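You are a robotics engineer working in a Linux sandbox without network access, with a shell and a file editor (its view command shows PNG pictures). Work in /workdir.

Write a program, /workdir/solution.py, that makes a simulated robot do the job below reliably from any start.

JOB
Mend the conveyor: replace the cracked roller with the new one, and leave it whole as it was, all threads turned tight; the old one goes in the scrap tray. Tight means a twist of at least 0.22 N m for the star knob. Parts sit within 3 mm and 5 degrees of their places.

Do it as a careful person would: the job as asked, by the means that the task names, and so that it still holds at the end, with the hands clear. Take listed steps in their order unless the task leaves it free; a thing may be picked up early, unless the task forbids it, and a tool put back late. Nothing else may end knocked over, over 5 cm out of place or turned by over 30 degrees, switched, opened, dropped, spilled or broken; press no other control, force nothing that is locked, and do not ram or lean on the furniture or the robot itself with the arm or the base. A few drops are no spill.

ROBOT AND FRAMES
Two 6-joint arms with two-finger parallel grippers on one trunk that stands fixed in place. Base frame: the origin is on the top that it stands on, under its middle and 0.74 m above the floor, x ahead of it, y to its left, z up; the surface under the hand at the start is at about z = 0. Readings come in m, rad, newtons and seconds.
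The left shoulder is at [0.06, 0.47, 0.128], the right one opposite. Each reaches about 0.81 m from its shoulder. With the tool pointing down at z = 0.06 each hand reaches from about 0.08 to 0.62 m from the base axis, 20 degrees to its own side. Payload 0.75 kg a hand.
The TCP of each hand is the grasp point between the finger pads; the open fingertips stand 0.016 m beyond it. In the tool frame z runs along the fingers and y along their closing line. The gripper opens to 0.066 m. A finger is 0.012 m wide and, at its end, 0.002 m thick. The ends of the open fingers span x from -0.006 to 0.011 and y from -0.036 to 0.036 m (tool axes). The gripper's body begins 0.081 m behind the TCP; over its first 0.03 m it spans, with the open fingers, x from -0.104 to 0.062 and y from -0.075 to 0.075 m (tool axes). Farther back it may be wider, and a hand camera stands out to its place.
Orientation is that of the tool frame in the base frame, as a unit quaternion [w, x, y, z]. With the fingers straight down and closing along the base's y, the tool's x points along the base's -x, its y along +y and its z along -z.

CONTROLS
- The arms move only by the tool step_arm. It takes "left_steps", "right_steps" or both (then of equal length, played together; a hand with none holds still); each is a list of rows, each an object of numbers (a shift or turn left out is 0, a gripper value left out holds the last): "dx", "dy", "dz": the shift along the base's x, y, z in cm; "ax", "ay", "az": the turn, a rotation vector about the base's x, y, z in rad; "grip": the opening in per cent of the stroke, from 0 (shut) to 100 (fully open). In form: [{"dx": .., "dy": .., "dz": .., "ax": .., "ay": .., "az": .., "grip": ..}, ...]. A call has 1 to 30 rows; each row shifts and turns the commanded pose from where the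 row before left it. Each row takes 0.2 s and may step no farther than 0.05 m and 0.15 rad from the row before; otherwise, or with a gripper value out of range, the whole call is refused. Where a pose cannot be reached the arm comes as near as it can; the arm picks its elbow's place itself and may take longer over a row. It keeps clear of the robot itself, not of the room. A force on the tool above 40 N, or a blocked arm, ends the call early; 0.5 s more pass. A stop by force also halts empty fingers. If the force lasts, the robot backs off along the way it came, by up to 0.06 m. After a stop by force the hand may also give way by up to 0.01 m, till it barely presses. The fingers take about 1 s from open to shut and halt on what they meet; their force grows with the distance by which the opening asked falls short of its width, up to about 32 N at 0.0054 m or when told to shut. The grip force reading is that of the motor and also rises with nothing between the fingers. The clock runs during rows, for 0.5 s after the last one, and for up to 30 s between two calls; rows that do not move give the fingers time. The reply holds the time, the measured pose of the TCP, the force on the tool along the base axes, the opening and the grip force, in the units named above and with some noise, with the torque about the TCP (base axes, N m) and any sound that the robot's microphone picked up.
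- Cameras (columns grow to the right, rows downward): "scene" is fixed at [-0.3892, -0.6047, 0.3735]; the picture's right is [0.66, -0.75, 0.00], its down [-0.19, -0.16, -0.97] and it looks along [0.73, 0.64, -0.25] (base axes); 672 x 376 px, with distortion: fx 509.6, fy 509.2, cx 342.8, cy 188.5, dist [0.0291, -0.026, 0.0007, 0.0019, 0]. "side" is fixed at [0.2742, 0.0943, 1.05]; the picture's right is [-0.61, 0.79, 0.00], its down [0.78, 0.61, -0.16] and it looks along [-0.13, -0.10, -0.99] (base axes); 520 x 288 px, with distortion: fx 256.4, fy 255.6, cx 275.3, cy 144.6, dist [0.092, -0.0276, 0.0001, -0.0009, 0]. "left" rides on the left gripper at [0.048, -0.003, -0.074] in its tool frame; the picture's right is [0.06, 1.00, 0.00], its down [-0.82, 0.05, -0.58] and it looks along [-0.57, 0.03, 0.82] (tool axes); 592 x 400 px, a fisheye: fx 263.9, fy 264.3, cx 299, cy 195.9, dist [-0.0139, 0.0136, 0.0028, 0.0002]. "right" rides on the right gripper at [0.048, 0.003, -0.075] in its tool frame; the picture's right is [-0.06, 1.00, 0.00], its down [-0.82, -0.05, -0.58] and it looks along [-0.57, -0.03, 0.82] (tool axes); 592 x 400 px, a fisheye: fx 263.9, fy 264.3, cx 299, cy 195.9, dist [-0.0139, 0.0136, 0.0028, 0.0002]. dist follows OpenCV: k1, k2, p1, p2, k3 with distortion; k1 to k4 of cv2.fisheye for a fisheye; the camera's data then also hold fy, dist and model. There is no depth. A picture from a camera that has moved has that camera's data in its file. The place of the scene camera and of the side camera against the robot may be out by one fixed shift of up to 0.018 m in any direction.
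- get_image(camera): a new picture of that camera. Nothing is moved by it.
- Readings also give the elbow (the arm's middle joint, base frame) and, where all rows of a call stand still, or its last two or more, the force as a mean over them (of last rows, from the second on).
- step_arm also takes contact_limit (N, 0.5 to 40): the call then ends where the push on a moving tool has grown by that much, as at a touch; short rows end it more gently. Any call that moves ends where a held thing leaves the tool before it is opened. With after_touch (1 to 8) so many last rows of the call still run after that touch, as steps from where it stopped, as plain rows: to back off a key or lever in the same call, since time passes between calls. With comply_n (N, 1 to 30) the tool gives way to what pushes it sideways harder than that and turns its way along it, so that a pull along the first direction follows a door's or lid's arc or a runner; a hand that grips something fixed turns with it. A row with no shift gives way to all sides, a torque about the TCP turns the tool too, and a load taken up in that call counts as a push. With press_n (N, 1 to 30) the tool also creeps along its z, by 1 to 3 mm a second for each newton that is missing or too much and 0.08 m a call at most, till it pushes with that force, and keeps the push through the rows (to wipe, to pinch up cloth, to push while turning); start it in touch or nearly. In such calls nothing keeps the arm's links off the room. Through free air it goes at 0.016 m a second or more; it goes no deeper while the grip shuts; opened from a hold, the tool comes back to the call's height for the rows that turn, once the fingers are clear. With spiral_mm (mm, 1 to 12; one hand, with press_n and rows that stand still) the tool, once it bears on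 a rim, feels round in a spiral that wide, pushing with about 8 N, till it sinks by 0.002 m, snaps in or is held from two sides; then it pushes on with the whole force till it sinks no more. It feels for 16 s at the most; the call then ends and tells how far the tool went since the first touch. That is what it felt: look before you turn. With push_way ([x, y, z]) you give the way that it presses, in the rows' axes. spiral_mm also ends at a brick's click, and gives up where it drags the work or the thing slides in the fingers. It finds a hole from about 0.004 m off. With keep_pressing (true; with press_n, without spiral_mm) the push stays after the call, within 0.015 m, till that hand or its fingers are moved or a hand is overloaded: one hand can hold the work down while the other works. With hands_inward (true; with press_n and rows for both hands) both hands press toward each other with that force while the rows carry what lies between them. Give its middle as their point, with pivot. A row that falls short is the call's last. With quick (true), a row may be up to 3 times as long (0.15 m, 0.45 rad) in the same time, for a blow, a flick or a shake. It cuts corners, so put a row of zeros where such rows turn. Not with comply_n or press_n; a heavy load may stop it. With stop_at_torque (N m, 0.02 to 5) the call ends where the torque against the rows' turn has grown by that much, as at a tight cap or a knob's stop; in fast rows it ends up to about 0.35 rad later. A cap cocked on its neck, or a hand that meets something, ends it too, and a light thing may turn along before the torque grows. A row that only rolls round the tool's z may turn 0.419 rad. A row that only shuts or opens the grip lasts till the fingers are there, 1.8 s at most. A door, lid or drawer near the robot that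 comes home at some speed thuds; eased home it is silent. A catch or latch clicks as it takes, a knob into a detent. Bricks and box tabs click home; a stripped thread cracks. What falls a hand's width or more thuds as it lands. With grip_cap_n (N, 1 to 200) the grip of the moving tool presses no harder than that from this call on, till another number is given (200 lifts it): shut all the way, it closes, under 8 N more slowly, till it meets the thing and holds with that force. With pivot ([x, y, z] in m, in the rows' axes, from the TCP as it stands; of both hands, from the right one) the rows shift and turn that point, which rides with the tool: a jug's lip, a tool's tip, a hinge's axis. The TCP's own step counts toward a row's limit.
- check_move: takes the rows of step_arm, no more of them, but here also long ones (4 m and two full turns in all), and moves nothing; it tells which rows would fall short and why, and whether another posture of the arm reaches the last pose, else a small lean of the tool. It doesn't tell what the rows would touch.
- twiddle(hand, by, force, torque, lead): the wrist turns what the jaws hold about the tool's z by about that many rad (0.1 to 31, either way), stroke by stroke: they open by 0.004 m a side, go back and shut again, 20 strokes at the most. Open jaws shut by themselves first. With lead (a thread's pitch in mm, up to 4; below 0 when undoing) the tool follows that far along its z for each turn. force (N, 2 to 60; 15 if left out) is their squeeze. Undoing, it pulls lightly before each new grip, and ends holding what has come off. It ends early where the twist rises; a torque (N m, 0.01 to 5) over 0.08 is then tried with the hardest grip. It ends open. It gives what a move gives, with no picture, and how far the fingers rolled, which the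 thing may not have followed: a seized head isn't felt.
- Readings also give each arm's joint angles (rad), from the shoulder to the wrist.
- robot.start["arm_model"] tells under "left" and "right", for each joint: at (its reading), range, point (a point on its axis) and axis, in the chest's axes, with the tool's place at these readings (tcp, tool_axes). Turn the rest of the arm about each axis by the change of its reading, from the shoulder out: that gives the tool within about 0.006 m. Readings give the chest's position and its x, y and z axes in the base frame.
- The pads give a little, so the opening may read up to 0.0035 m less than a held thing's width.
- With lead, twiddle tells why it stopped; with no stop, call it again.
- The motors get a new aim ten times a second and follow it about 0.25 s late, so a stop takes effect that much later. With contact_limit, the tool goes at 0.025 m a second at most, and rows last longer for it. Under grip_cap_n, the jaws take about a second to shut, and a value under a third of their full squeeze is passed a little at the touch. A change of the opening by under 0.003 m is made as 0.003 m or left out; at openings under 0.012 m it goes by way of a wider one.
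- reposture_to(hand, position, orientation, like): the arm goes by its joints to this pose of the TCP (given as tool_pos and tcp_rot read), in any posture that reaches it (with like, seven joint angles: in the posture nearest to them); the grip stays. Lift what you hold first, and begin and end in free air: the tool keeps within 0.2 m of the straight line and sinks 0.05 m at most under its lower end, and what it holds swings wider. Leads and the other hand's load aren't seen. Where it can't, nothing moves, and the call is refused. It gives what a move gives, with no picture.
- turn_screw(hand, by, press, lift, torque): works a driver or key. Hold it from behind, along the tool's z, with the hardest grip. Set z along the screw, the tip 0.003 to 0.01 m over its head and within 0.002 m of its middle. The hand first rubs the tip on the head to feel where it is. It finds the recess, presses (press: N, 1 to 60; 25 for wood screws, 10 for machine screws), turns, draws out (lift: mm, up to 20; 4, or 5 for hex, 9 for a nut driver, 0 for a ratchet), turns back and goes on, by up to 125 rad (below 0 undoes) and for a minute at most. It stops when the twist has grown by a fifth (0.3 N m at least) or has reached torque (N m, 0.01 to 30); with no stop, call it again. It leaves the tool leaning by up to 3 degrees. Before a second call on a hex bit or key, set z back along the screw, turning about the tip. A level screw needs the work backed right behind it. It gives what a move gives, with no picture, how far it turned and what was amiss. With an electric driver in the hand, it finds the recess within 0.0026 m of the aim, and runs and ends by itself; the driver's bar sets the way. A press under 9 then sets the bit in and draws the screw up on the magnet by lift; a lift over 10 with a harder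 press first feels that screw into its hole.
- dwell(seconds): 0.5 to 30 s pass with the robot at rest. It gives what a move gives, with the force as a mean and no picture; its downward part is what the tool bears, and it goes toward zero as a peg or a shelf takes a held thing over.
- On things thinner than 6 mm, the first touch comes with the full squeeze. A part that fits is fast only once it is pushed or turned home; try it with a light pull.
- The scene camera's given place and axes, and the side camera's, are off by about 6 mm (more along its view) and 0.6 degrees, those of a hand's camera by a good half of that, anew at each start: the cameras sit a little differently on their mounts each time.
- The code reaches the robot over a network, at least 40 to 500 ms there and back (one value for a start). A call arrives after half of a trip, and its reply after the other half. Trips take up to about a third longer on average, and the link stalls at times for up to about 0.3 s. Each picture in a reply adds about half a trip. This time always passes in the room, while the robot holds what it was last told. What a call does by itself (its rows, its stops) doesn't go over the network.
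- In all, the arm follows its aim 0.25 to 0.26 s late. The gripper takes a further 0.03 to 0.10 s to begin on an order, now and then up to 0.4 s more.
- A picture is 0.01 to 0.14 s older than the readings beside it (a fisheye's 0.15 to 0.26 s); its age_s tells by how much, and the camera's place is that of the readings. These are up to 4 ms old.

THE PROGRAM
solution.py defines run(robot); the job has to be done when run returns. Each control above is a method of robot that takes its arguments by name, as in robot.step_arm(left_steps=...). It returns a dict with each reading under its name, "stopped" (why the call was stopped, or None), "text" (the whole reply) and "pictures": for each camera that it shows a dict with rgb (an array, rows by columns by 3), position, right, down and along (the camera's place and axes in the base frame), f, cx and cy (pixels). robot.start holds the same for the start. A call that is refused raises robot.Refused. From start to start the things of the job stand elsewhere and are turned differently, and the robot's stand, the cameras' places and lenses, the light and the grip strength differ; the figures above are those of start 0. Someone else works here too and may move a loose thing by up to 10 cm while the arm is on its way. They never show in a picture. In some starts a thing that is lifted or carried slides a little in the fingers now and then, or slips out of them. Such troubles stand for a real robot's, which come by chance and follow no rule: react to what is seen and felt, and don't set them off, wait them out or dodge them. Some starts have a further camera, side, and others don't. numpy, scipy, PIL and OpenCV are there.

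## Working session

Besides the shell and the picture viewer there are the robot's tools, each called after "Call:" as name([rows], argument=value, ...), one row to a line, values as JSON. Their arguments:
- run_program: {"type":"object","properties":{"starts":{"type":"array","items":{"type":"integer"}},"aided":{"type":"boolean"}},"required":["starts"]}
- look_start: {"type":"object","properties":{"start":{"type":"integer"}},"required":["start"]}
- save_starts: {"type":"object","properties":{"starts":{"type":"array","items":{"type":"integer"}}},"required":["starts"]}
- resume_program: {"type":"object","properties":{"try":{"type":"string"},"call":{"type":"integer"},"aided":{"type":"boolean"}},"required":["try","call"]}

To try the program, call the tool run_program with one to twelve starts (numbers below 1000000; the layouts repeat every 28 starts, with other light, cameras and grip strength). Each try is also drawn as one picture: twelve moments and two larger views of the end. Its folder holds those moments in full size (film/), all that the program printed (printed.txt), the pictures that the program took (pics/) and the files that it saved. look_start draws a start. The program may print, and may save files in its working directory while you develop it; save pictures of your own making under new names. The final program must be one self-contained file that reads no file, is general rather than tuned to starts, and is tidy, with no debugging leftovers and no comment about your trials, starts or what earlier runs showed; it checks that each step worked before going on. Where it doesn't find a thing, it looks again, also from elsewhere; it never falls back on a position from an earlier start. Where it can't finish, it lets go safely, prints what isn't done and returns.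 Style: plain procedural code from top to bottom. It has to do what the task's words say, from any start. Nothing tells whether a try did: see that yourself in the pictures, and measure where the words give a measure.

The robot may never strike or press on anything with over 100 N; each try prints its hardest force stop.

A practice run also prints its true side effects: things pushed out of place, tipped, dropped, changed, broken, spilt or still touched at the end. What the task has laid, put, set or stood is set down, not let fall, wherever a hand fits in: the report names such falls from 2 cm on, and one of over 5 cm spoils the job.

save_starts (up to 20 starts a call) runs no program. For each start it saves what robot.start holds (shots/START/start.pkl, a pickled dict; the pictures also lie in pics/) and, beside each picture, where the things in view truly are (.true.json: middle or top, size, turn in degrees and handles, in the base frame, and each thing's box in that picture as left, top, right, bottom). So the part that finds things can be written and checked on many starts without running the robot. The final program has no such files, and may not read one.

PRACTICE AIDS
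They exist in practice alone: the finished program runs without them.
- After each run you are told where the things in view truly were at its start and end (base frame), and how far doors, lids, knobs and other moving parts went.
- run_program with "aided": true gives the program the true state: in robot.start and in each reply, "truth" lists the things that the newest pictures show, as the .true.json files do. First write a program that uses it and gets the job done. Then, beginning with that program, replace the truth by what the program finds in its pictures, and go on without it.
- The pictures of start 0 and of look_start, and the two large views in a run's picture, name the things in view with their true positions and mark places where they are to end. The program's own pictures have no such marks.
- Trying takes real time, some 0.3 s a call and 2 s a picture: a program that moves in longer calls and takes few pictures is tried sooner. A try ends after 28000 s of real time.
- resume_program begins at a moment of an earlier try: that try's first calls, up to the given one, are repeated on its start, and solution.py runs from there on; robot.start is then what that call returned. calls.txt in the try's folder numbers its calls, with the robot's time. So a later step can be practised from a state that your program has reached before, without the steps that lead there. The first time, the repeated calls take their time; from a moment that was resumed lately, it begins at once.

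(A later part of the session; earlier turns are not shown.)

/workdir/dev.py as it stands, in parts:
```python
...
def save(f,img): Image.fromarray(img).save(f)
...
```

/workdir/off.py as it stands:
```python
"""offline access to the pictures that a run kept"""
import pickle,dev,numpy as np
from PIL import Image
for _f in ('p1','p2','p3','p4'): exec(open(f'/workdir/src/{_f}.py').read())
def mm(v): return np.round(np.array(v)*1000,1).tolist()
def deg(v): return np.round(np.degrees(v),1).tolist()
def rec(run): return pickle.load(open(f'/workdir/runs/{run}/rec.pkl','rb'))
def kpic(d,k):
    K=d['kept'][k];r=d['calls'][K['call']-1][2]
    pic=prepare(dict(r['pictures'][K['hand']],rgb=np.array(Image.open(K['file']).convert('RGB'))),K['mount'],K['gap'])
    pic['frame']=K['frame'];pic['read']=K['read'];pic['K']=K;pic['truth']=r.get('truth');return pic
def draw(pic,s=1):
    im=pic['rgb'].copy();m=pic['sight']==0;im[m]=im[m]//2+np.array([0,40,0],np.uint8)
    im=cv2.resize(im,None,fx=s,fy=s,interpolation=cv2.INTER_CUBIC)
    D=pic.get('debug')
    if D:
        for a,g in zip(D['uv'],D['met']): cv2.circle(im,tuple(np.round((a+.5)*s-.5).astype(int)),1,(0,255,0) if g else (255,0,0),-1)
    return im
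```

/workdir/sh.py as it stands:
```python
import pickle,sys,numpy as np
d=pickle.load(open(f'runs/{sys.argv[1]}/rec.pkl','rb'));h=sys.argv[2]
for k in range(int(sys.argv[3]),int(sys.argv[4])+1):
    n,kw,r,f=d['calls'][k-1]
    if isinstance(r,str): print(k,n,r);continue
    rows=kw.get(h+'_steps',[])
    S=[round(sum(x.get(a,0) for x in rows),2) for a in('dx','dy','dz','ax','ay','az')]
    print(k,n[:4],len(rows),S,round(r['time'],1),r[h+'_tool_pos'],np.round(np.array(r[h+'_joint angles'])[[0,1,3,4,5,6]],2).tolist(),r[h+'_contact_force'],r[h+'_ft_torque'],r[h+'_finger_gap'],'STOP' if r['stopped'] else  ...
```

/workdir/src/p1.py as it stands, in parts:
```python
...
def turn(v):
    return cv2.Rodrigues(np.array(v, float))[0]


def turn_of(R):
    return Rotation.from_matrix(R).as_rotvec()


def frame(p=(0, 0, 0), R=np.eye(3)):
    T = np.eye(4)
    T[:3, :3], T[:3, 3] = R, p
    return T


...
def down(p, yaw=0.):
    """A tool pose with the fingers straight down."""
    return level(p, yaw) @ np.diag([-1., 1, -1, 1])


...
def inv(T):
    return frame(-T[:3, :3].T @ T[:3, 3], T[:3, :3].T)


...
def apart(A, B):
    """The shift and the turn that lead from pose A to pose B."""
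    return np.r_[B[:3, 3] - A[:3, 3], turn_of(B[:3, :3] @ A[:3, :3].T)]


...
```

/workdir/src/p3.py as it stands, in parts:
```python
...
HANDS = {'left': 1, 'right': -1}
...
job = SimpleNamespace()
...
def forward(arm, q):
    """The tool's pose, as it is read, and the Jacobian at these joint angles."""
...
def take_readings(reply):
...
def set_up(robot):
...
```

```bash
cd /workdir && sed -i "s/^    rows=kw/    if 'time' not in r: print(k,n,[v.split('\/')[-1] for v in f.values()]);continue\n    rows=kw/" sh.py && python3 sh.py 017_start0 right 77 110; ls runs/017_start0/film
```

```text
77 get_image ['097_right.png']
78 step 10 [0.0, 0.0, 0.0, -0.0, -0.09, -3.31] 139.3 [0.3096, -0.0282, 0.1464] [1.07, 0.59, 0.98, -0.03, 1.62, 2.81] [-3.0, -5.3, -1.7] [0.14, 0.0, 0.01] 0.0459  
79 step 3 [-0.06, -0.06, -1.87, 0.03, 0.01, -0.0] 140.5 [0.3076, -0.0268, 0.1204] [1.06, 0.59, 1.06, -0.01, 1.52, 2.81] [3.0, 6.4, 1.1] [-0.15, 0.03, 0.03] 0.0459  
80 step 2 [-0.17, -0.26, 0.07, -0.01, 0.02, 0.0] 141.5 [0.3065, -0.0275, 0.1195] [1.06, 0.59, 1.07, -0.0, 1.53, 2.81] [2.5, 6.3, -0.6] [0.1, -0.07, 0.02] 0.0459  
81 step 2 [0.05, 0.12, 0.33, 0.01, 0.0, 0.0] 142.4 [0.3054, -0.0287, 0.1199] [1.06, 0.59, 1.07, 0.0, 1.53, 2.8] [1.4, 4.0, 0.3] [-0.03, -0.02, 0.01] 0.0459  
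82 step 6 [0.07, 0.06, -3.56, -0.02, 0.01, -0.0] 144.6 [0.3062, -0.0273, 0.1001] [1.06, 0.59, 1.13, 0.01, 1.46, 2.8] [0.3, 1.4, 2.0] [-0.11, 0.03, -0.04] 0.0459  
83 step 1 [0, 0, 0, 0, 0, 0] 145.8 [0.3065, -0.0279, 0.0988] [1.06, 0.59, 1.13, 0.02, 1.46, 2.8] [-1.8, -2.3, 2.4] [0.12, 0.08, -0.01] 0.0306  
84 step 14 [0.0, 0.0, 0.0, 0.23, 0.05, 5.6] 149.1 [0.3061, -0.028, 0.0991] [1.05, 0.61, 1.11, 0.02, 1.48, -2.8] [-0.7, 0.5, 4.8] [-0.45, -0.14, 0.01] 0.0304  
85 step 15 [0.0, 0.0, 0.0, -0.23, -0.04, -5.6] 153.3 [0.2942, -0.0257, 0.0893] [1.08, 0.6, 1.15, 0.03, 1.45, 0.72] [-0.6, -1.3, -1.5] [0.06, -0.14, 0.15] 0.0454 STOP 
86 step 4 [1.85, -0.14, 3.06, 0.05, -0.04, -0.0] 154.6 [0.3118, -0.0276, 0.1072] [1.04, 0.59, 1.11, 0.02, 1.47, 0.71] [-0.4, 1.3, -1.8] [0.08, -0.06, -0.02] 0.0455  
87 step 3 [-0.67, -0.26, -2.11, -0.05, 0.02, 0.01] 155.8 [0.3079, -0.0291, 0.1034] [1.05, 0.59, 1.12, 0.02, 1.47, 0.71] [-1.6, -2.3, 0.1] [0.08, -0.09, -0.02] 0.0455  
88 step 2 [0.03, 0.34, 0.26, 0.01, -0.01, 0.0] 156.8 [0.3065, -0.0279, 0.1037] [1.05, 0.59, 1.12, 0.02, 1.48, 0.71] [-2.3, -6.1, -1.1] [0.11, -0.07, 0.0] 0.0455  
89 step 1 [0, 0, 0, 0, 0, 0] 157.9 [0.3069, -0.0271, 0.1035] [1.06, 0.59, 1.12, 0.02, 1.47, 0.71] [-1.2, -2.1, 1.6] [-0.11, 0.01, 0.03] 0.0308  
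90 step 14 [0.0, 0.0, 0.0, 0.17, 0.16, 5.6] 160.5 [0.3056, -0.0269, 0.1041] [1.07, 0.63, 1.05, -0.01, 1.55, -3.05] [0.0, 0.6, 8.6] [-0.22, 0.07, -0.05] 0.0308  
91 step 16 [0.0, 0.0, 0.0, -0.18, -0.17, -5.85] 164.8 [0.2944, -0.0226, 0.0931] [1.09, 0.62, 1.11, 0.0, 1.48, 0.76] [-0.1, -3.0, -0.8] [0.03, -0.1, 0.18] 0.0466 STOP 
92 step 3 [1.23, -0.35, 2.05, 0.06, -0.01, 0.01] 166.0 [0.3066, -0.0273, 0.1036] [1.05, 0.58, 1.13, 0.03, 1.46, 0.73] [2.4, 4.7, -0.7] [-0.09, 0.05, 0.02] 0.0457  
93 step 2 [-0.16, 0.02, -1.26, -0.04, 0.0, 0.0] 166.9 [0.3056, -0.0272, 0.104] [1.06, 0.58, 1.13, 0.02, 1.46, 0.74] [-1.7, -3.7, -0.4] [0.09, 0.0, 0.01] 0.0457  
94 step 2 [0.2, -0.13, -0.08, -0.01, 0.0, 0.01] 167.9 [0.3071, -0.0288, 0.1033] [1.06, 0.59, 1.12, 0.01, 1.48, 0.73] [-3.1, -4.7, -1.0] [0.12, -0.06, -0.05] 0.0457  
95 step 1 [0, 0, 0, 0, 0, 0] 169.1 [0.3058, -0.0278, 0.1031] [1.06, 0.59, 1.12, 0.01, 1.48, 0.73] [-2.5, -3.9, 0.9] [0.05, -0.02, -0.03] 0.0308  
96 step 14 [0.0, 0.0, 0.0, 0.16, 0.23, 5.59] 171.6 [0.3057, -0.0258, 0.104] [1.07, 0.64, 1.03, -0.01, 1.55, -3.05] [-0.4, 1.3, 9.2] [-0.18, 0.18, -0.05] 0.031  
97 step 16 [0.0, 0.0, 0.0, -0.16, -0.24, -5.84] 175.9 [0.2945, -0.0226, 0.0925] [1.09, 0.62, 1.1, -0.0, 1.49, 0.77] [-0.6, -1.8, -1.0] [0.02, -0.06, 0.18] 0.0463 STOP 
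98 step 3 [1.27, -0.43, 2.07, 0.06, -0.01, 0.01] 177.1 [0.3067, -0.0264, 0.1041] [1.05, 0.6, 1.11, 0.02, 1.48, 0.73] [3.1, 6.0, -0.1] [-0.12, -0.01, -0.04] 0.0459  
99 step 2 [-0.28, -0.08, -0.05, -0.01, -0.0, 0.0] 178.1 [0.306, -0.0261, 0.1045] [1.06, 0.59, 1.11, 0.02, 1.48, 0.73] [3.8, 6.8, -1.1] [0.05, 0.01, -0.02] 0.0459  
100 step 2 [0.27, -0.28, -0.92, -0.02, 0.01, -0.0] 179.1 [0.3056, -0.0279, 0.1029] [1.06, 0.59, 1.12, 0.01, 1.48, 0.73] [1.8, 4.4, 1.3] [0.02, -0.03, 0.01] 0.0459  
101 step 1 [0, 0, 0, 0, 0, 0] 180.0 [0.3037, -0.0275, 0.1027] [1.06, 0.59, 1.12, 0.01, 1.48, 0.73] [-0.2, 0.4, 0.3] [0.23, -0.01, -0.04] 0.031  
102 step 14 [0.0, 0.0, 0.0, 0.14, 0.21, 5.59] 182.6 [0.3077, -0.025, 0.1042] [1.07, 0.63, 1.05, -0.01, 1.53, -3.05] [5.4, 11.2, 2.9] [0.1, 0.08, -0.07] 0.031  
103 step 16 [0.0, 0.0, 0.0, -0.15, -0.23, -5.84] 187.0 [0.3074, -0.0315, 0.104] [1.06, 0.61, 1.09, -0.02, 1.52, 2.78] [-2.1, -5.1, -0.3] [0.12, -0.04, -0.01] 0.0461  
104 step 21 [0.05, 0.17, 0.94, -0.02, -0.05, -1.79] 188.3 [0.3069, -0.0301, 0.1076] [1.07, 0.61, 1.07, -0.02, 1.53, 3.06] [-3.8, -4.6, -0.9] [0.07, -0.07, 0.01] 0.0461  
105 step 2 [-0.08, -0.04, 0.12, 0.02, 0.01, 0.01] 189.3 [0.3071, -0.0281, 0.106] [1.06, 0.61, 1.07, -0.0, 1.52, 3.05] [2.3, 4.1, 1.8] [-0.1, 0.03, 0.0] 0.0461  
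106 step 2 [-0.07, -0.01, -0.02, 0.01, 0.0, 0.01] 190.3 [0.3061, -0.0295, 0.1016] [1.06, 0.61, 1.09, 0.0, 1.51, 3.04] [4.1, 6.5, 0.5] [-0.12, 0.03, -0.03] 0.0461  
107 step 1 [0, 0, 0, 0, 0, 0] 191.4 [0.306, -0.0298, 0.1001] [1.06, 0.61, 1.1, 0.0, 1.5, 3.04] [3.1, 7.8, 0.7] [-0.19, 0.04, 0.03] 0.0304  
108 step 14 [0.0, 0.0, 0.0, 0.16, -0.07, 5.6] 194.8 [0.3043, -0.0291, 0.1013] [1.05, 0.61, 1.1, 0.04, 1.5, -2.57] [-1.3, 0.0, -3.8] [0.26, 0.03, -0.04] 0.0302  
109 step 15 [0.0, 0.0, 0.0, -0.16, 0.07, -5.36] 199.0 [0.3058, -0.0314, 0.1073] [1.06, 0.58, 1.12, -0.0, 1.48, 2.8] [-2.7, -6.2, -1.2] [0.05, -0.08, 0.01] 0.0463  
110 step 4 [0.22, 0.52, -1.36, -0.01, 0.01, -0.24] 200.4 [0.306, -0.0263, 0.0944] [1.06, 0.62, 1.1, 0.01, 1.49, 3.03] [-2.7, -4.0, -0.1] [-0.1, 0.04, 0.01] 0.0463  
00_0s.png
01_42s.png
02_63s.png
03_103s.png
04_149s.png
05_211s.png
06_276s.png
07_381s.png
08_524s.png
09_681s.png
10_758s.png
11_855s.png
```

```bash
cd /workdir && python3 - <<'E'
from PIL import Image
ims=[Image.open(f'runs/017_start0/film/{f}.png') for f in ('04_149s','05_211s','09_681s','10_758s')]
print(ims[0].size)
W,H=ims[0].size
o=Image.new('RGB',(1400,1000))
for i,m in enumerate(ims): o.paste(m.crop((int(W*.3),int(H*.1),int(W*.85),int(H*.1+W*.55*5/7))).resize((700,500),Image.LANCZOS),(i%2*700,i//2*500))
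o.save('v/a.png')
E
python3 sh.py 017_start0 right 494 538
```

```text
(640, 400)
494 step 5 [0.11, 0.12, -1.9, -0.02, 0.01, 0.0] 688.1 [0.3084, -0.028, 0.1136] [1.06, 0.61, 1.05, -0.01, 1.55, -0.51] [1.7, 1.7, 0.8] [-0.13, 0.04, 0.0] 0.0302  
495 step 2 [-0.11, 0.06, -0.41, 0.0, 0.01, -0.0] 689.1 [0.307, -0.0278, 0.1088] [1.06, 0.61, 1.06, -0.01, 1.53, -0.51] [1.2, 1.8, 4.0] [-0.04, 0.14, 0.0] 0.0302  
496 step 2 [0.31, 0.18, -0.02, 0.01, -0.01, -0.0] 690.1 [0.307, -0.0277, 0.1088] [1.06, 0.61, 1.06, -0.01, 1.53, -0.51] [-1.9, -4.0, 7.2] [-0.23, 0.32, -0.02] 0.0302  
497 step 9 [0.0, 0.0, 0.0, 0.04, -0.23, -3.3] 692.9 [0.3048, -0.0249, 0.1071] [1.09, 0.65, 1.01, -0.06, 1.58, 2.81] [-3.3, -3.4, -0.6] [0.0, 0.67, 0.04] 0.0304  
498 step 15 [0.0, 0.0, 0.0, -0.06, 0.39, 5.6] 697.1 [0.3104, -0.0267, 0.1071] [1.08, 0.67, 0.98, -0.05, 1.61, -2.79] [-1.5, -2.2, 0.1] [0.0, 0.03, -0.04] 0.0464  
499 step 2 [-0.23, -0.32, 1.18, 0.05, -0.0, -0.01] 698.1 [0.3068, -0.0279, 0.1083] [1.07, 0.63, 1.04, -0.03, 1.56, -2.79] [4.1, 8.0, 0.8] [-0.15, 0.04, 0.01] 0.0464  
500 step 2 [0.09, -0.09, 0.31, 0.02, 0.01, -0.0] 699.1 [0.3082, -0.0296, 0.1109] [1.06, 0.61, 1.06, -0.01, 1.54, -2.79] [4.4, 6.6, 0.6] [-0.12, 0.06, 0.01] 0.0464  
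501 step 2 [-0.13, 0.03, 0.21, 0.02, 0.01, 0.0] 700.0 [0.3057, -0.0282, 0.1127] [1.06, 0.6, 1.07, 0.0, 1.53, -2.8] [3.5, 7.2, 0.7] [-0.12, 0.03, -0.01] 0.0464  
502 step 1 [0, 0, 0, 0, 0, 0] 702.0 [0.3052, -0.0285, 0.113] [1.06, 0.6, 1.07, 0.0, 1.53, -2.8] [-1.1, -3.3, -1.8] [0.09, -0.07, -0.01] 0.0605  
503 step 5 [-0.47, 0.32, 4.14, -0.05, 0.01, 0.0] 703.6 [0.3036, -0.0271, 0.1649] [1.07, 0.62, 0.87, -0.0, 1.74, -2.79] [-2.4, -5.7, -1.8] [0.12, 0.0, 0.01] 0.0605  
504 step 1 [0, 0, 0, 0, 0, 0] 705.4 [0.3029, -0.0272, 0.165] [1.07, 0.62, 0.86, -0.0, 1.74, -2.79] [-2.2, -5.0, -2.0] [0.12, -0.08, -0.03] 0.0661  
505 step 19 [0.3, -0.44, -0.06, 0.04, -0.01, -2.3] 709.8 [0.3067, -0.0276, 0.1541] [1.04, 0.55, 1.03, 0.04, 1.57, -0.53] [3.5, 6.1, 1.3] [-0.01, 0.02, 0.02] 0.0661  
506 step 2 [0.18, 0.16, -1.74, -0.05, 0.01, -0.0] 710.8 [0.3076, -0.029, 0.1473] [1.04, 0.56, 1.02, 0.04, 1.58, -0.52] [-3.2, -5.6, -2.9] [0.09, -0.01, 0.01] 0.0661  
507 get_image ['556_right.png']
508 step 10 [0.0, 0.0, 0.0, -0.03, -0.06, -3.32] 713.9 [0.3071, -0.0279, 0.1478] [1.07, 0.6, 0.96, -0.03, 1.65, 2.82] [-3.9, -6.0, -1.6] [0.1, -0.07, -0.03] 0.0461  
509 step 2 [0.06, -0.12, -0.65, 0.02, -0.01, 0.0] 714.9 [0.3077, -0.0275, 0.1349] [1.07, 0.6, 1.0, -0.03, 1.6, 2.82] [3.1, 6.8, 1.8] [-0.1, 0.03, -0.02] 0.0461  
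510 step 2 [0.01, -0.04, 0.11, 0.02, 0.01, -0.0] 715.9 [0.308, -0.0274, 0.1309] [1.06, 0.6, 1.02, -0.01, 1.58, 2.82] [3.7, 6.8, -0.4] [-0.11, -0.02, -0.01] 0.0461  
511 step 2 [-0.07, 0.01, -0.13, 0.01, 0.01, 0.0] 716.8 [0.3073, -0.0271, 0.13] [1.06, 0.58, 1.04, 0.0, 1.56, 2.81] [3.5, 7.1, 1.7] [-0.12, 0.04, 0.01] 0.0461  
512 step 7 [-0.03, -0.08, -4.41, -0.04, 0.03, -0.0] 719.4 [0.306, -0.0289, 0.1012] [1.06, 0.6, 1.11, 0.01, 1.48, 2.81] [0.9, 0.8, 0.8] [-0.08, 0.01, 0.01] 0.0461  
513 step 3 [0.07, 0.07, 2.31, 0.04, -0.02, 0.0] 720.6 [0.3066, -0.0284, 0.1074] [1.06, 0.59, 1.11, 0.01, 1.48, 2.81] [1.9, 2.9, -1.6] [0.09, -0.05, 0.0] 0.0461  
514 step 1 [0, 0, 0, 0, 0, 0] 721.7 [0.3049, -0.0279, 0.1075] [1.06, 0.59, 1.11, 0.01, 1.48, 2.81] [3.6, 7.2, -0.1] [-0.03, 0.21, 0.03] 0.0304  
515 step 14 [0.0, 0.0, 0.0, 0.12, -0.22, 5.59] 725.1 [0.3078, -0.0298, 0.1195] [1.05, 0.57, 1.1, 0.03, 1.5, -2.79] [-3.8, -5.4, -1.7] [0.11, -0.05, 0.03] 0.0304  
516 step 2 [0.06, -0.06, 2.05, 0.01, 0.0, -0.01] 726.1 [0.3068, -0.0296, 0.1303] [1.05, 0.57, 1.06, 0.04, 1.54, -2.79] [-0.3, -1.2, -1.8] [0.01, -0.04, 0.03] 0.0304  
517 step 4 [-0.13, -0.02, 2.08, -0.0, 0.01, 0.0] 727.5 [0.3057, -0.0295, 0.1521] [1.05, 0.57, 0.99, 0.04, 1.62, -2.79] [-1.8, -3.2, -1.7] [0.08, -0.11, 0.0] 0.0304  
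518 step 19 [-0.04, 0.19, -2.77, -0.12, 0.06, -2.26] 732.8 [0.3075, -0.0279, 0.1303] [1.04, 0.57, 1.06, 0.06, 1.54, -0.54] [1.6, 3.4, 0.2] [-0.02, 0.05, 0.03] 0.0304  
519 step 2 [-0.1, 0.11, 0.02, -0.01, -0.01, -0.01] 733.8 [0.3074, -0.0279, 0.1302] [1.04, 0.57, 1.06, 0.05, 1.54, -0.53] [-0.4, -2.0, -0.5] [0.08, -0.03, 0.01] 0.0304  
520 get_image ['570_right.png']
521 step 3 [-0.13, 0.17, 0.01, 0.07, -0.01, 0.01] 735.7 [0.3044, -0.0246, 0.1235] [1.04, 0.54, 1.15, 0.07, 1.43, -0.55] [3.7, 6.5, 0.7] [-0.12, 0.02, 0.01] 0.0304  
522 step 3 [0.14, 0.1, -1.59, -0.04, 0.02, -0.01] 736.9 [0.3043, -0.0247, 0.1236] [1.04, 0.55, 1.13, 0.07, 1.45, -0.54] [-2.6, -5.5, 2.9] [0.06, 0.01, -0.01] 0.0304  
523 step 2 [0.13, -0.04, -0.39, -0.01, -0.0, -0.0] 737.8 [0.3044, -0.0244, 0.1236] [1.04, 0.55, 1.12, 0.07, 1.46, -0.54] [-3.7, -5.0, 8.3] [0.01, 0.12, 0.01] 0.0304  
524 get_image ['574_right.png']
525 step 2 [0.47, -0.27, -0.44, -0.01, 0.0, -0.01] 739.5 [0.3047, -0.0241, 0.1231] [1.04, 0.55, 1.12, 0.07, 1.46, -0.54] [-4.8, -5.0, 12.3] [-0.02, 0.25, 0.0] 0.0304  
526 step 2 [-0.05, -0.31, -0.57, -0.02, 0.01, -0.0] 740.5 [0.3052, -0.0237, 0.1228] [1.04, 0.56, 1.11, 0.07, 1.47, -0.54] [-1.0, 0.3, 17.5] [-0.1, 0.32, 0.02] 0.0304  
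527 step 2 [0.03, -0.17, -0.49, -0.01, -0.0, -0.0] 741.5 [0.3062, -0.0233, 0.1222] [1.04, 0.56, 1.12, 0.06, 1.46, -0.53] [-3.1, -1.2, 18.3] [0.12, 0.32, -0.03] 0.0304  
528 step 2 [-0.02, -0.19, -0.22, -0.01, 0.0, 0.01] 742.5 [0.3063, -0.0234, 0.1221] [1.04, 0.56, 1.12, 0.06, 1.46, -0.53] [-0.2, 4.4, 21.8] [0.07, 0.36, -0.08] 0.0304  
529 step 2 [0.01, -0.13, -0.22, -0.01, 0.0, 0.0] 743.4 [0.3065, -0.0237, 0.122] [1.04, 0.56, 1.12, 0.06, 1.46, -0.53] [-2.4, 1.0, 18.5] [0.29, 0.23, -0.06] 0.0304  
530 step 3 [0.31, 0.4, 0.61, 0.01, -0.01, 0.0] 744.6 [0.3074, -0.0271, 0.1065] [1.04, 0.59, 1.12, 0.05, 1.47, -0.54] [-4.5, -4.2, 3.6] [0.26, -0.27, -0.02] 0.0304  
531 step 4 [-0.35, -0.06, 1.13, 0.04, -0.01, -0.0] 746.0 [0.3073, -0.0275, 0.1063] [1.04, 0.57, 1.14, 0.06, 1.44, -0.54] [6.1, 11.4, 1.5] [-0.17, 0.02, 0.0] 0.0304  
532 step 3 [-0.22, 0.47, 0.32, 0.01, -0.01, 0.01] 747.1 [0.3069, -0.0276, 0.1076] [1.04, 0.57, 1.14, 0.06, 1.45, -0.54] [0.4, -0.8, -2.8] [0.17, -0.07, -0.01] 0.0304  
533 step 4 [-0.03, -0.32, -1.13, -0.01, -0.0, 0.01] 748.5 [0.3072, -0.0278, 0.1063] [1.04, 0.56, 1.15, 0.05, 1.43, -0.54] [2.4, 5.1, 8.4] [-0.13, 0.22, 0.02] 0.0304  
534 step 6 [-0.04, 0.2, -2.29, -0.02, 0.02, -0.0] 750.3 [0.3074, -0.027, 0.1063] [1.04, 0.56, 1.15, 0.06, 1.43, -0.54] [-6.6, -12.4, 21.4] [0.02, -0.04, -0.02] 0.0304  
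535 step 9 [0.0, 0.0, 0.0, -0.13, -0.07, -3.34] 753.0 [0.3047, -0.0275, 0.1044] [1.07, 0.59, 1.12, -0.0, 1.48, 2.82] [-7.9, -11.6, 20.6] [-0.14, 0.03, 0.04] 0.0302  
536 step 15 [0.0, 0.0, 0.0, 0.22, 0.12, 5.61] 755.2 [0.2929, -0.0227, 0.0769] [1.08, 0.61, 1.18, 0.04, 1.4, 1.52] [-2.9, -4.7, -2.4] [0.09, 0.03, -0.16] 0.0472 STOP 
537 step 5 [2.4, -0.92, 3.86, -0.01, -0.06, 0.28] 756.8 [0.2953, -0.0245, 0.0837] [1.08, 0.62, 1.13, 0.01, 1.46, 1.5] [-1.6, -2.9, -1.8] [0.18, -0.06, -0.19] 0.0479 STOP 
538 step 1 [0, 0, 0, 0, 0, 0] 758.1 [0.2953, -0.0242, 0.0837] [1.08, 0.62, 1.13, 0.01, 1.46, 1.5] [1.3, 2.0, 0.1] [-0.11, 0.06, 0.01] 0.0619  
```

View /workdir/v/a.png

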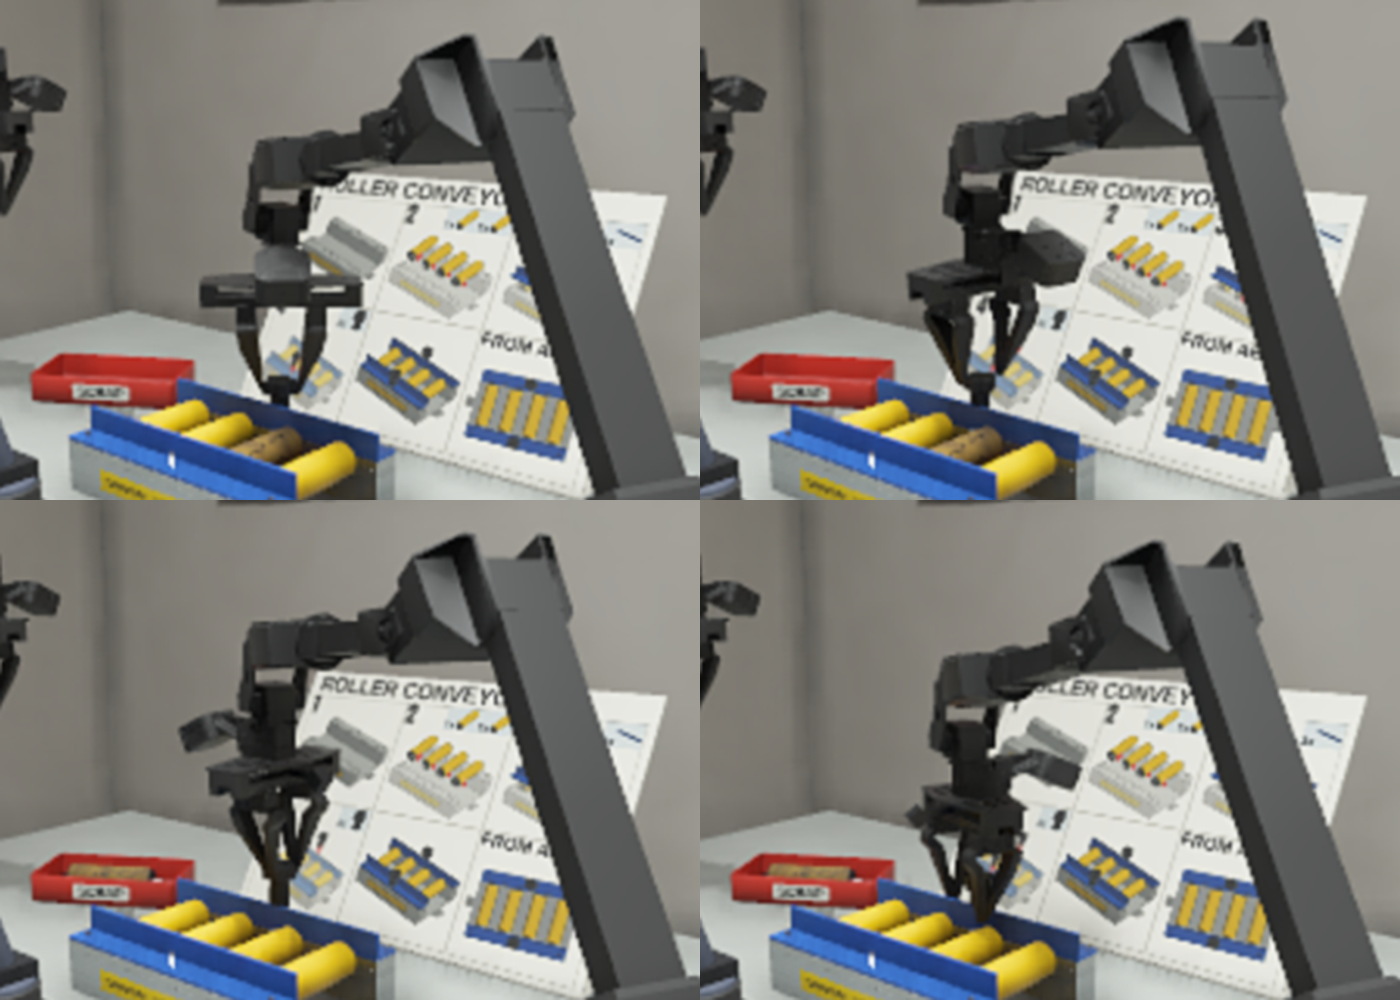

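```bash
cd /workdir && cat > t11.py <<'E'
exec(open('off.py').read())
import sys
def note(*a): pass
def track(run,h):
    d=rec(run);set_up(SimpleNamespace(start=d['start']));arm=job.arms[h];C=arm.read.copy();out=[];aim=arm.q.copy();t=0
    for k,(n,kw,r,f) in enumerate(d['calls']):
        if isinstance(r,str) or 'time' not in r: continue
        q0=arm.q.copy();take_readings(r);rows=kw.get(h+'_steps',[]);last=aim.copy();prev=aim.copy()
        for x in rows:
            C=frame(C[:3,3]+np.array([x.get(a,0) for a in('dx','dy','dz')])/100,turn([x.get(a,0) for a in('ax','ay','az')])@C[:3,:3])
            b=aim.copy()
            for _ in range(3):
                F,J=forward(arm,aim);aim=aim+np.linalg.solve(J.T@J+1e-8*np.eye(6),J.T@apart(F,C))
            if abs(aim-b).max()>1e-5: prev=b
        if r['stopped'] and rows: C=arm.read.copy();aim=arm.q.copy()
        out.append(dict(k=k+1,n=len(rows),q0=q0,q=arm.q.copy(),aim=aim.copy(),aim0=last,prev=prev,t=r['time'],dt=r['time']-t,stop=bool(r['stopped']),gap=arm.gap,F=arm.force,Tq=np.array(r[h+'_ft_torque']),J=forward(arm,arm.q)[1],T=arm.read.copy()));t=r['time']
    return out
if __name__=='__main__':
    D={(run,h):track(run,h) for run in('017_start0','017_start7','017_start18') for h in HANDS}
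    pickle.dump(D,open('track.pkl','wb'))
    o=D['017_start0','right']
    for x in o:
        if 73<x['k']<112 or 496<x['k']<516: print(x['k'],x['n'],round(x['dt'],1),'daim',np.round((x['aim']-x['aim0'])[:5]*1e3).astype(int),'dq',np.round((x['q']-x['q0'])[:5]*1e3).astype(int),'aim-q',np.round((x['aim']-x['q'])*1e3).astype(int),round(x['q'][5],1),round(x['gap']*1e3), 'tau',np.round(x['J'].T@np.r_[x['F'],x['Tq']],1)[:5])
E
python3 t11.py
```

```text
74 1 1.0 daim [0 0 0 0 0] dq [ 0 -4  0  0  0] aim-q [  4 -21   7 -19 -30  16] -1.2 66 tau [-0.2  0.5 -0.1 -0.1 -0.3]
75 13 3.2 daim [ -803   582 -1023   -57   485] dq [-806  553 -994  -54  454] aim-q [  6   8 -22 -22   1  12] -0.5 66 tau [0.7 0.4 1.7 0.3 1.3]
76 2 0.9 daim [15  2 -9 -4 12] dq [ 16   8 -18  -7  16] aim-q [  5   2 -13 -19  -2   5] -0.5 66 tau [-0.1  0.6  1.8 -0.   1.3]
78 10 3.0 daim [ -1  -8  13   3 -14] dq [ 10   6 -10 -35   7] aim-q [ -5 -12  10  19 -24  -3] 2.8 46 tau [0.  0.6 1.6 0.1 1.1]
79 3 1.2 daim [ -7 -20  97  20 -98] dq [ -3  -2  89  20 -95] aim-q [-10 -31  18  19 -27 -11] 2.8 46 tau [ 0.3 -0.5 -1.8  0.  -1.3]
80 2 1.0 daim [-4 -2  2 12 14] dq [-2  0  3  8  2] aim-q [-12 -33  16  23 -15 -12] 2.8 46 tau [ 0.5  0.1 -1.5  0.2 -1.5]
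81 2 0.9 daim [-3 -2 -7  8  1] dq [-2 -1  0  7  7] aim-q [-13 -35   9  24 -22 -14] 2.8 46 tau [ 0.4 -0.2 -1.   0.1 -0.8]
82 6 2.2 daim [ -2  36  58   4 -74] dq [ -2   3  60   5 -78] aim-q [-13  -3   8  23 -17 -11] 2.8 46 tau [ 0.2 -0.9 -0.8  0.1 -0.1]
83 1 1.2 daim [0 0 0 0 0] dq [-3  3  0  6  1] aim-q [-10  -5   8  17 -18  -9] 2.8 31 tau [ 0.2 -1.2 -0.1  0.2  0.5]
84 14 3.3 daim [ 1  0 -1 -4  1] dq [ -2  12 -21   5  26] aim-q [ -7 -17  28   8 -44 -11] -2.8 30 tau [ 0.4 -2.1 -1.1 -0.2  0.4]
85 15 4.2 daim [27 10 17 -1  9] dq [ 20  -7  45   7 -35] aim-q [0 0 0 0 0 0] 0.7 45 tau [ 0.1  0.7  0.7 -0.1  0.2]
86 4 1.3 daim [-30 -35 -43  -8  18] dq [-31 -10 -44  -4  21] aim-q [  1 -25   0  -4  -3 -14] 0.7 46 tau [ 0.5  0.8  0.2  0.2 -0.3]
87 3 1.2 daim [10 31 19 -4  2] dq [ 6 -1 14 -1 -1] aim-q [  5   6   5  -6   1 -11] 0.7 46 tau [ 0.1 -0.1  0.5  0.   0.4]
88 2 1.0 daim [  4   4 -15  -3   3] dq [ 5  4 -7 -5  7] aim-q [  4   6  -3  -4  -3 -12] 0.7 46 tau [-0.5  0.6  1.7 -0.2  1.1]
89 1 1.1 daim [0 0 0 0 0] dq [ 1  0  0 -1 -5] aim-q [  3   6  -3  -4   2 -14] 0.7 31 tau [ 0.  -0.7  0.2 -0.   0.6]
90 14 2.6 daim [ 0  0  1  0 -1] dq [ 13  38 -66 -26  76] aim-q [   -9   -32    64    22   -74 -1847] -3.1 31 tau [ 0.1 -4.1 -2.3  0.   0.3]
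91 16 4.3 daim [27 18 -2 -8 11] dq [ 18 -14  61  14 -63] aim-q [0 0 0 0 0 0] 0.8 47 tau [-0.5  0.4  0.8 -0.4  0.5]
92 3 1.2 daim [-33 -48  12  20 -22] dq [-37 -30  16  28 -23] aim-q [  4 -17  -4  -8   1  -9] 0.7 46 tau [ 0.1  0.3 -1.   0.  -1. ]
93 2 0.9 daim [  9  32 -13 -16  15] dq [  7  -1   0 -12   2] aim-q [  7  16 -16 -12  13 -10] 0.7 46 tau [-0.1  0.2  1.  -0.   0.7]
94 2 1.0 daim [-3  6 -7 -4  9] dq [  0   8 -11 -11  16] aim-q [  4  14 -12  -5   6 -14] 0.7 46 tau [0.2 0.5 1.5 0.1 1. ]
95 1 1.2 daim [0 0 0 0 0] dq [ 2  0  0  4 -2] aim-q [  2  13 -13  -9   8 -14] 0.7 31 tau [ 0.1 -0.4  0.8  0.1  0.9]
96 14 2.5 daim [ 0  0  1  0 -1] dq [ 13  45 -80 -28  79] aim-q [  -11   -32    68    19   -71 -1831] -3.0 31 tau [ 0.4 -4.4 -2.6  0.2  0.2]
97 16 4.3 daim [ 30  16  -2 -11   9] dq [ 19 -16  66   8 -62] aim-q [0 0 0 0 0 0] 0.8 46 tau [ 0.   0.5  0.7 -0.1  0.3]
98 3 1.2 daim [-33 -48  11  19 -19] dq [-35 -26   6  27 -15] aim-q [  2 -21   5  -8  -4 -10] 0.7 46 tau [ 0.1 -0.  -1.5 -0.  -1.2]
99 2 1.0 daim [ 7 -2  4 -7  5] dq [ 3 -2  2 -3 -2] aim-q [  6 -21   8 -12   3  -8] 0.7 46 tau [-0.   0.3 -1.6  0.  -1.6]
100 2 1.0 daim [-6 16  3 -3  0] dq [ 1 -1  7 -5  1] aim-q [ -1  -4   4 -10   2 -10] 0.7 46 tau [ 0.3 -0.8 -1.5  0.1 -1. ]
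101 1 0.9 daim [0 0 0 0 0] dq [ 5  0  1 -2  2] aim-q [ -5  -4   4  -8   0 -10] 0.7 31 tau [ 0.1 -0.4 -0.4  0.2 -0.3]
102 14 2.6 daim [ 0  0  1  0 -1] dq [  6  35 -66 -26  51] aim-q [  -11   -39    70    18   -52 -1830] -3.0 31 tau [ 0.3 -1.8 -3.8  0.2 -2.5]
103 16 4.4 daim [ 0  0 -1  0  1] dq [ -3 -19  35  -7  -9] aim-q [   -8   -20    35    25   -42 -1814] 2.8 46 tau [-0.4  0.2  1.3 -0.1  1. ]
104 21 1.3 daim [ -1 -18  -2   5  -6] dq [  1   2 -16   4  14] aim-q [ -10  -40   49   26  -61 -298] 3.1 46 tau [0.5 0.5 1.5 0.2 1.1]
105 2 1.0 daim [ -5 -12  17  15 -15] dq [ -4   1   4  14 -14] aim-q [ -11  -52   62   27  -62 -306] 3.1 46 tau [-0.  -0.9 -1.5 -0.  -0.8]
106 2 1.0 daim [ -2  -8  15   9 -15] dq [ -2  -1  17   5 -11] aim-q [ -12  -60   60   31  -67 -309] 3.0 46 tau [-0.2 -0.3 -1.9 -0.1 -1.4]
107 1 1.1 daim [0 0 0 0 0] dq [-1 -2  8  1 -8] aim-q [ -11  -58   52   29  -59 -307] 3.0 30 tau [ 0.6 -0.4 -2.   0.2 -1.5]
108 14 3.4 daim [ 0  0  0 -1  0] dq [-9 -1 -2 32  3] aim-q [  -2  -57   53   -3  -61 -300] -2.6 30 tau [ 0.5  1.7  1.   0.4 -0.1]
109 15 4.2 daim [ 0 -1  1  1 -1] dq [ 10 -26  24 -37 -19] aim-q [ -12  -31   30   35  -43 -300] 2.8 46 tau [-0.3  0.7  1.9 -0.2  1.2]
110 4 1.4 daim [ -2  36 -16   8 -12] dq [ -1  40 -25  14   2] aim-q [ -13  -34   39   29  -57 -294] 3.0 46 tau [0.2 0.3 1.3 0.1 1.1]
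111 3 1.1 daim [ -1 -49  28  -5   2] dq [ -1 -15   7  -2   5] aim-q [ -13  -68   60   26  -60 -306] 3.0 46 tau [ 0.4 -0.  -1.7  0.2 -1.5]
497 9 2.8 daim [-1 -4  6  3 -7] dq [ 28  34 -51 -55  48] aim-q [ -22  -17   12   24  -40 -286] 2.8 30 tau [0.7 0.7 1.5 0.9 1.2]
498 15 4.2 daim [ 1  0  0 -3 -1] dq [-17  20 -35  14  31] aim-q [  -4  -37   48    8  -71 -298] -2.8 46 tau [0.1 0.  0.6 0.1 0.5]
499 2 1.0 daim [ -9 -61  64  25 -50] dq [ -3 -39  61  21 -52] aim-q [  -9  -59   51   12  -69 -290] -2.8 46 tau [ 0.2 -0.4 -2.1 -0.  -1.6]
500 2 1.0 daim [ -8 -15  15  15 -15] dq [-10 -16  19  16 -16] aim-q [  -7  -58   47   11  -68 -295] -2.8 46 tau [-0.3 -0.3 -1.8 -0.1 -1.4]
501 2 0.9 daim [ -3 -13  15  15 -15] dq [  0 -13  15  16 -16] aim-q [ -10  -58   47   10  -67 -297] -2.8 46 tau [ 0.2 -0.4 -1.9  0.1 -1.5]
502 1 2.0 daim [0 0 0 0 0] dq [ 0  0 -2  0  4] aim-q [ -11  -59   49   10  -71 -297] -2.8 60 tau [-0.3  0.8  1.2 -0.1  0.5]
503 5 1.6 daim [  15   42 -210  -11  213] dq [   7   19 -205   -7  206] aim-q [  -2  -36   44    6  -64 -289] -2.8 60 tau [-0.3  0.6  1.5 -0.1  1.1]
504 1 1.8 daim [0 0 0 0 0] dq [ 1  1 -2  0  4] aim-q [  -4  -37   46    7  -68 -291] -2.8 66 tau [-0.3  0.7  1.4 -0.1  0.9]
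505 19 4.4 daim [-14 -56  97  11 -87] dq [ -27  -75  163   50 -171] aim-q [  10  -18  -20  -33   15 -270] -0.5 66 tau [-0.  -0.5 -1.8  0.  -1.4]
506 2 1.0 daim [  4  51 -29 -15  24] dq [  1  16  -5 -10  10] aim-q [  13   17  -43  -38   29 -273] -0.5 66 tau [0.  1.3 2.1 0.  1.2]
508 10 3.1 daim [ -1  -7  11   4 -12] dq [ 28  37 -65 -65  65] aim-q [ -16  -27   33   31  -48 -293] 2.8 46 tau [0.2 0.5 1.7 0.1 1.3]
509 2 1.0 daim [ -4 -25  64   5 -63] dq [ -2  -2  46   3 -51] aim-q [ -19  -50   50   33  -61 -300] 2.8 46 tau [ 0.3 -0.8 -2.   0.1 -1.4]
510 2 1.0 daim [ -6 -11  15  15 -15] dq [ -8  -2  16  18 -19] aim-q [ -17  -59   49   30  -57 -302] 2.8 46 tau [ 0.   0.3 -1.4 -0.1 -1.5]
511 2 0.9 daim [ -3  -6  15  12 -15] dq [ -2 -11  21   9 -22] aim-q [ -19  -55   43   33  -50 -304] 2.8 46 tau [ 0.2 -0.7 -2.1  0.1 -1.4]
512 7 2.6 daim [ -3  51  62   6 -68] dq [ -3  16  69  10 -70] aim-q [ -18  -20   36   29  -48 -304] 2.8 46 tau [-0.2 -0.4 -0.4 -0.1 -0.1]
513 3 1.2 daim [ -1 -46   1   2  -2] dq [  0 -13   1   0  -3] aim-q [ -19  -53   36   32  -48 -304] 2.8 46 tau [-0.1  0.6 -0.5 -0.  -0.8]
514 1 1.1 daim [0 0 0 0 0] dq [ 2 -1  0  4  2] aim-q [ -20  -53   35   28  -49 -304] 2.8 30 tau [ 0.2  0.  -1.8  0.2 -1.5]
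515 14 3.4 daim [ 1  0  0 -4 -1] dq [-12 -16 -13  14  18] aim-q [  -7  -37   49   10  -69 -305] -2.8 30 tau [0.4 0.8 1.9 0.1 1.2]
```

```bash
cd /workdir && cat > t12.py <<'E'
exec(open('off.py').read())
D=pickle.load(open('track.pkl','rb'))
np.set_printoptions(suppress=True,linewidth=170)
for (run,h),o in D.items():
    d=rec(run)
    X=[]
    for x in o:
        if x['stop'] and x['n']: break
        if x['n']>0: X.append(x)
    if len(X)<30: continue
    A=[];b=[]
    for x in X:
        Ji=np.linalg.inv(x['J']);tau=x['J'].T@np.r_[x['F'],x['Tq']]
        g=-x['J'][2]*9.81
        A.append(np.hstack([np.diag(-tau),Ji[:,:3],Ji[:,3:]@x['T'][:3,:3],g[:,None]*np.array([0,1,1,1,1,0])[:,None]*0]));b.append(x['aim']-x['q'])
    A=np.vstack(A);b=np.concatenate(b);w=np.ones(len(b))
    for _ in range(10):
        s=np.linalg.lstsq(A*w[:,None],b*w,rcond=None)[0];r=b-A@s;w=1/np.sqrt(1+(r/.004)**2)
    q=d['start'][h+'_tcp_rot'];set_up_R=o[0]['T'][:3,:3]
    R0=Rotation.from_quat(np.r_[q[1:],q[0]]).as_matrix()
    print(run,h,len(X),'1/k',np.round(s[:6]*1e3,1),'e',mm(s[6:9]),'E',mm(s[9:12]),'nominal E',mm(turn_of(down([0,0,0])[:3,:3].T@R0)),'res',np.round(np.median(abs(r.reshape(-1,6)),0)*1e3,1))
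E
python3 t12.py
```

```text
017_start0 left 78 1/k [-4.6  2.2  5.1  4.8  1.7 22.6] e [1.3, -1.4, -5.9] E [-13.6, 8.6, -1.8] nominal E [-14.0, 10.0, 6.0] res [2.1 8.2 6.7 2.5 4.1 2.7]
017_start0 right 69 1/k [ 5.6  0.6  5.9  3.7 -0.9 25.4] e [1.0, 0.9, -4.7] E [15.1, 13.5, -0.1] nominal E [10.0, 8.0, -4.0] res [ 1.7 13.3  4.9  2.1  3.3  2.5]
017_start7 left 170 1/k [ 7.8  0.8  5.3  5.5  4.1 50.4] e [0.5, 1.2, -1.9] E [-4.7, 13.3, -0.4] nominal E [-6.0, 10.0, 0.0] res [3.4 6.9 4.9 1.9 4.2 3.8]
017_start7 right 154 1/k [ -0.4  15.1   1.5  16.   27.4 462.1] e [8.8, -2.2, 21.4] E [-2.4, 9.9, -7.3] nominal E [2.0, 14.0, -2.0] res [22.2 17.2 64.9  5.7 42.9 22.3]
017_start18 left 34 1/k [-1.6  1.5  1.7  0.8 -2.7 14.1] e [2.0, -0.5, -7.7] E [-14.4, 12.7, 1.9] nominal E [-12.0, 8.0, 6.0] res [3.  6.7 4.1 2.2 3.6 2.8]
```

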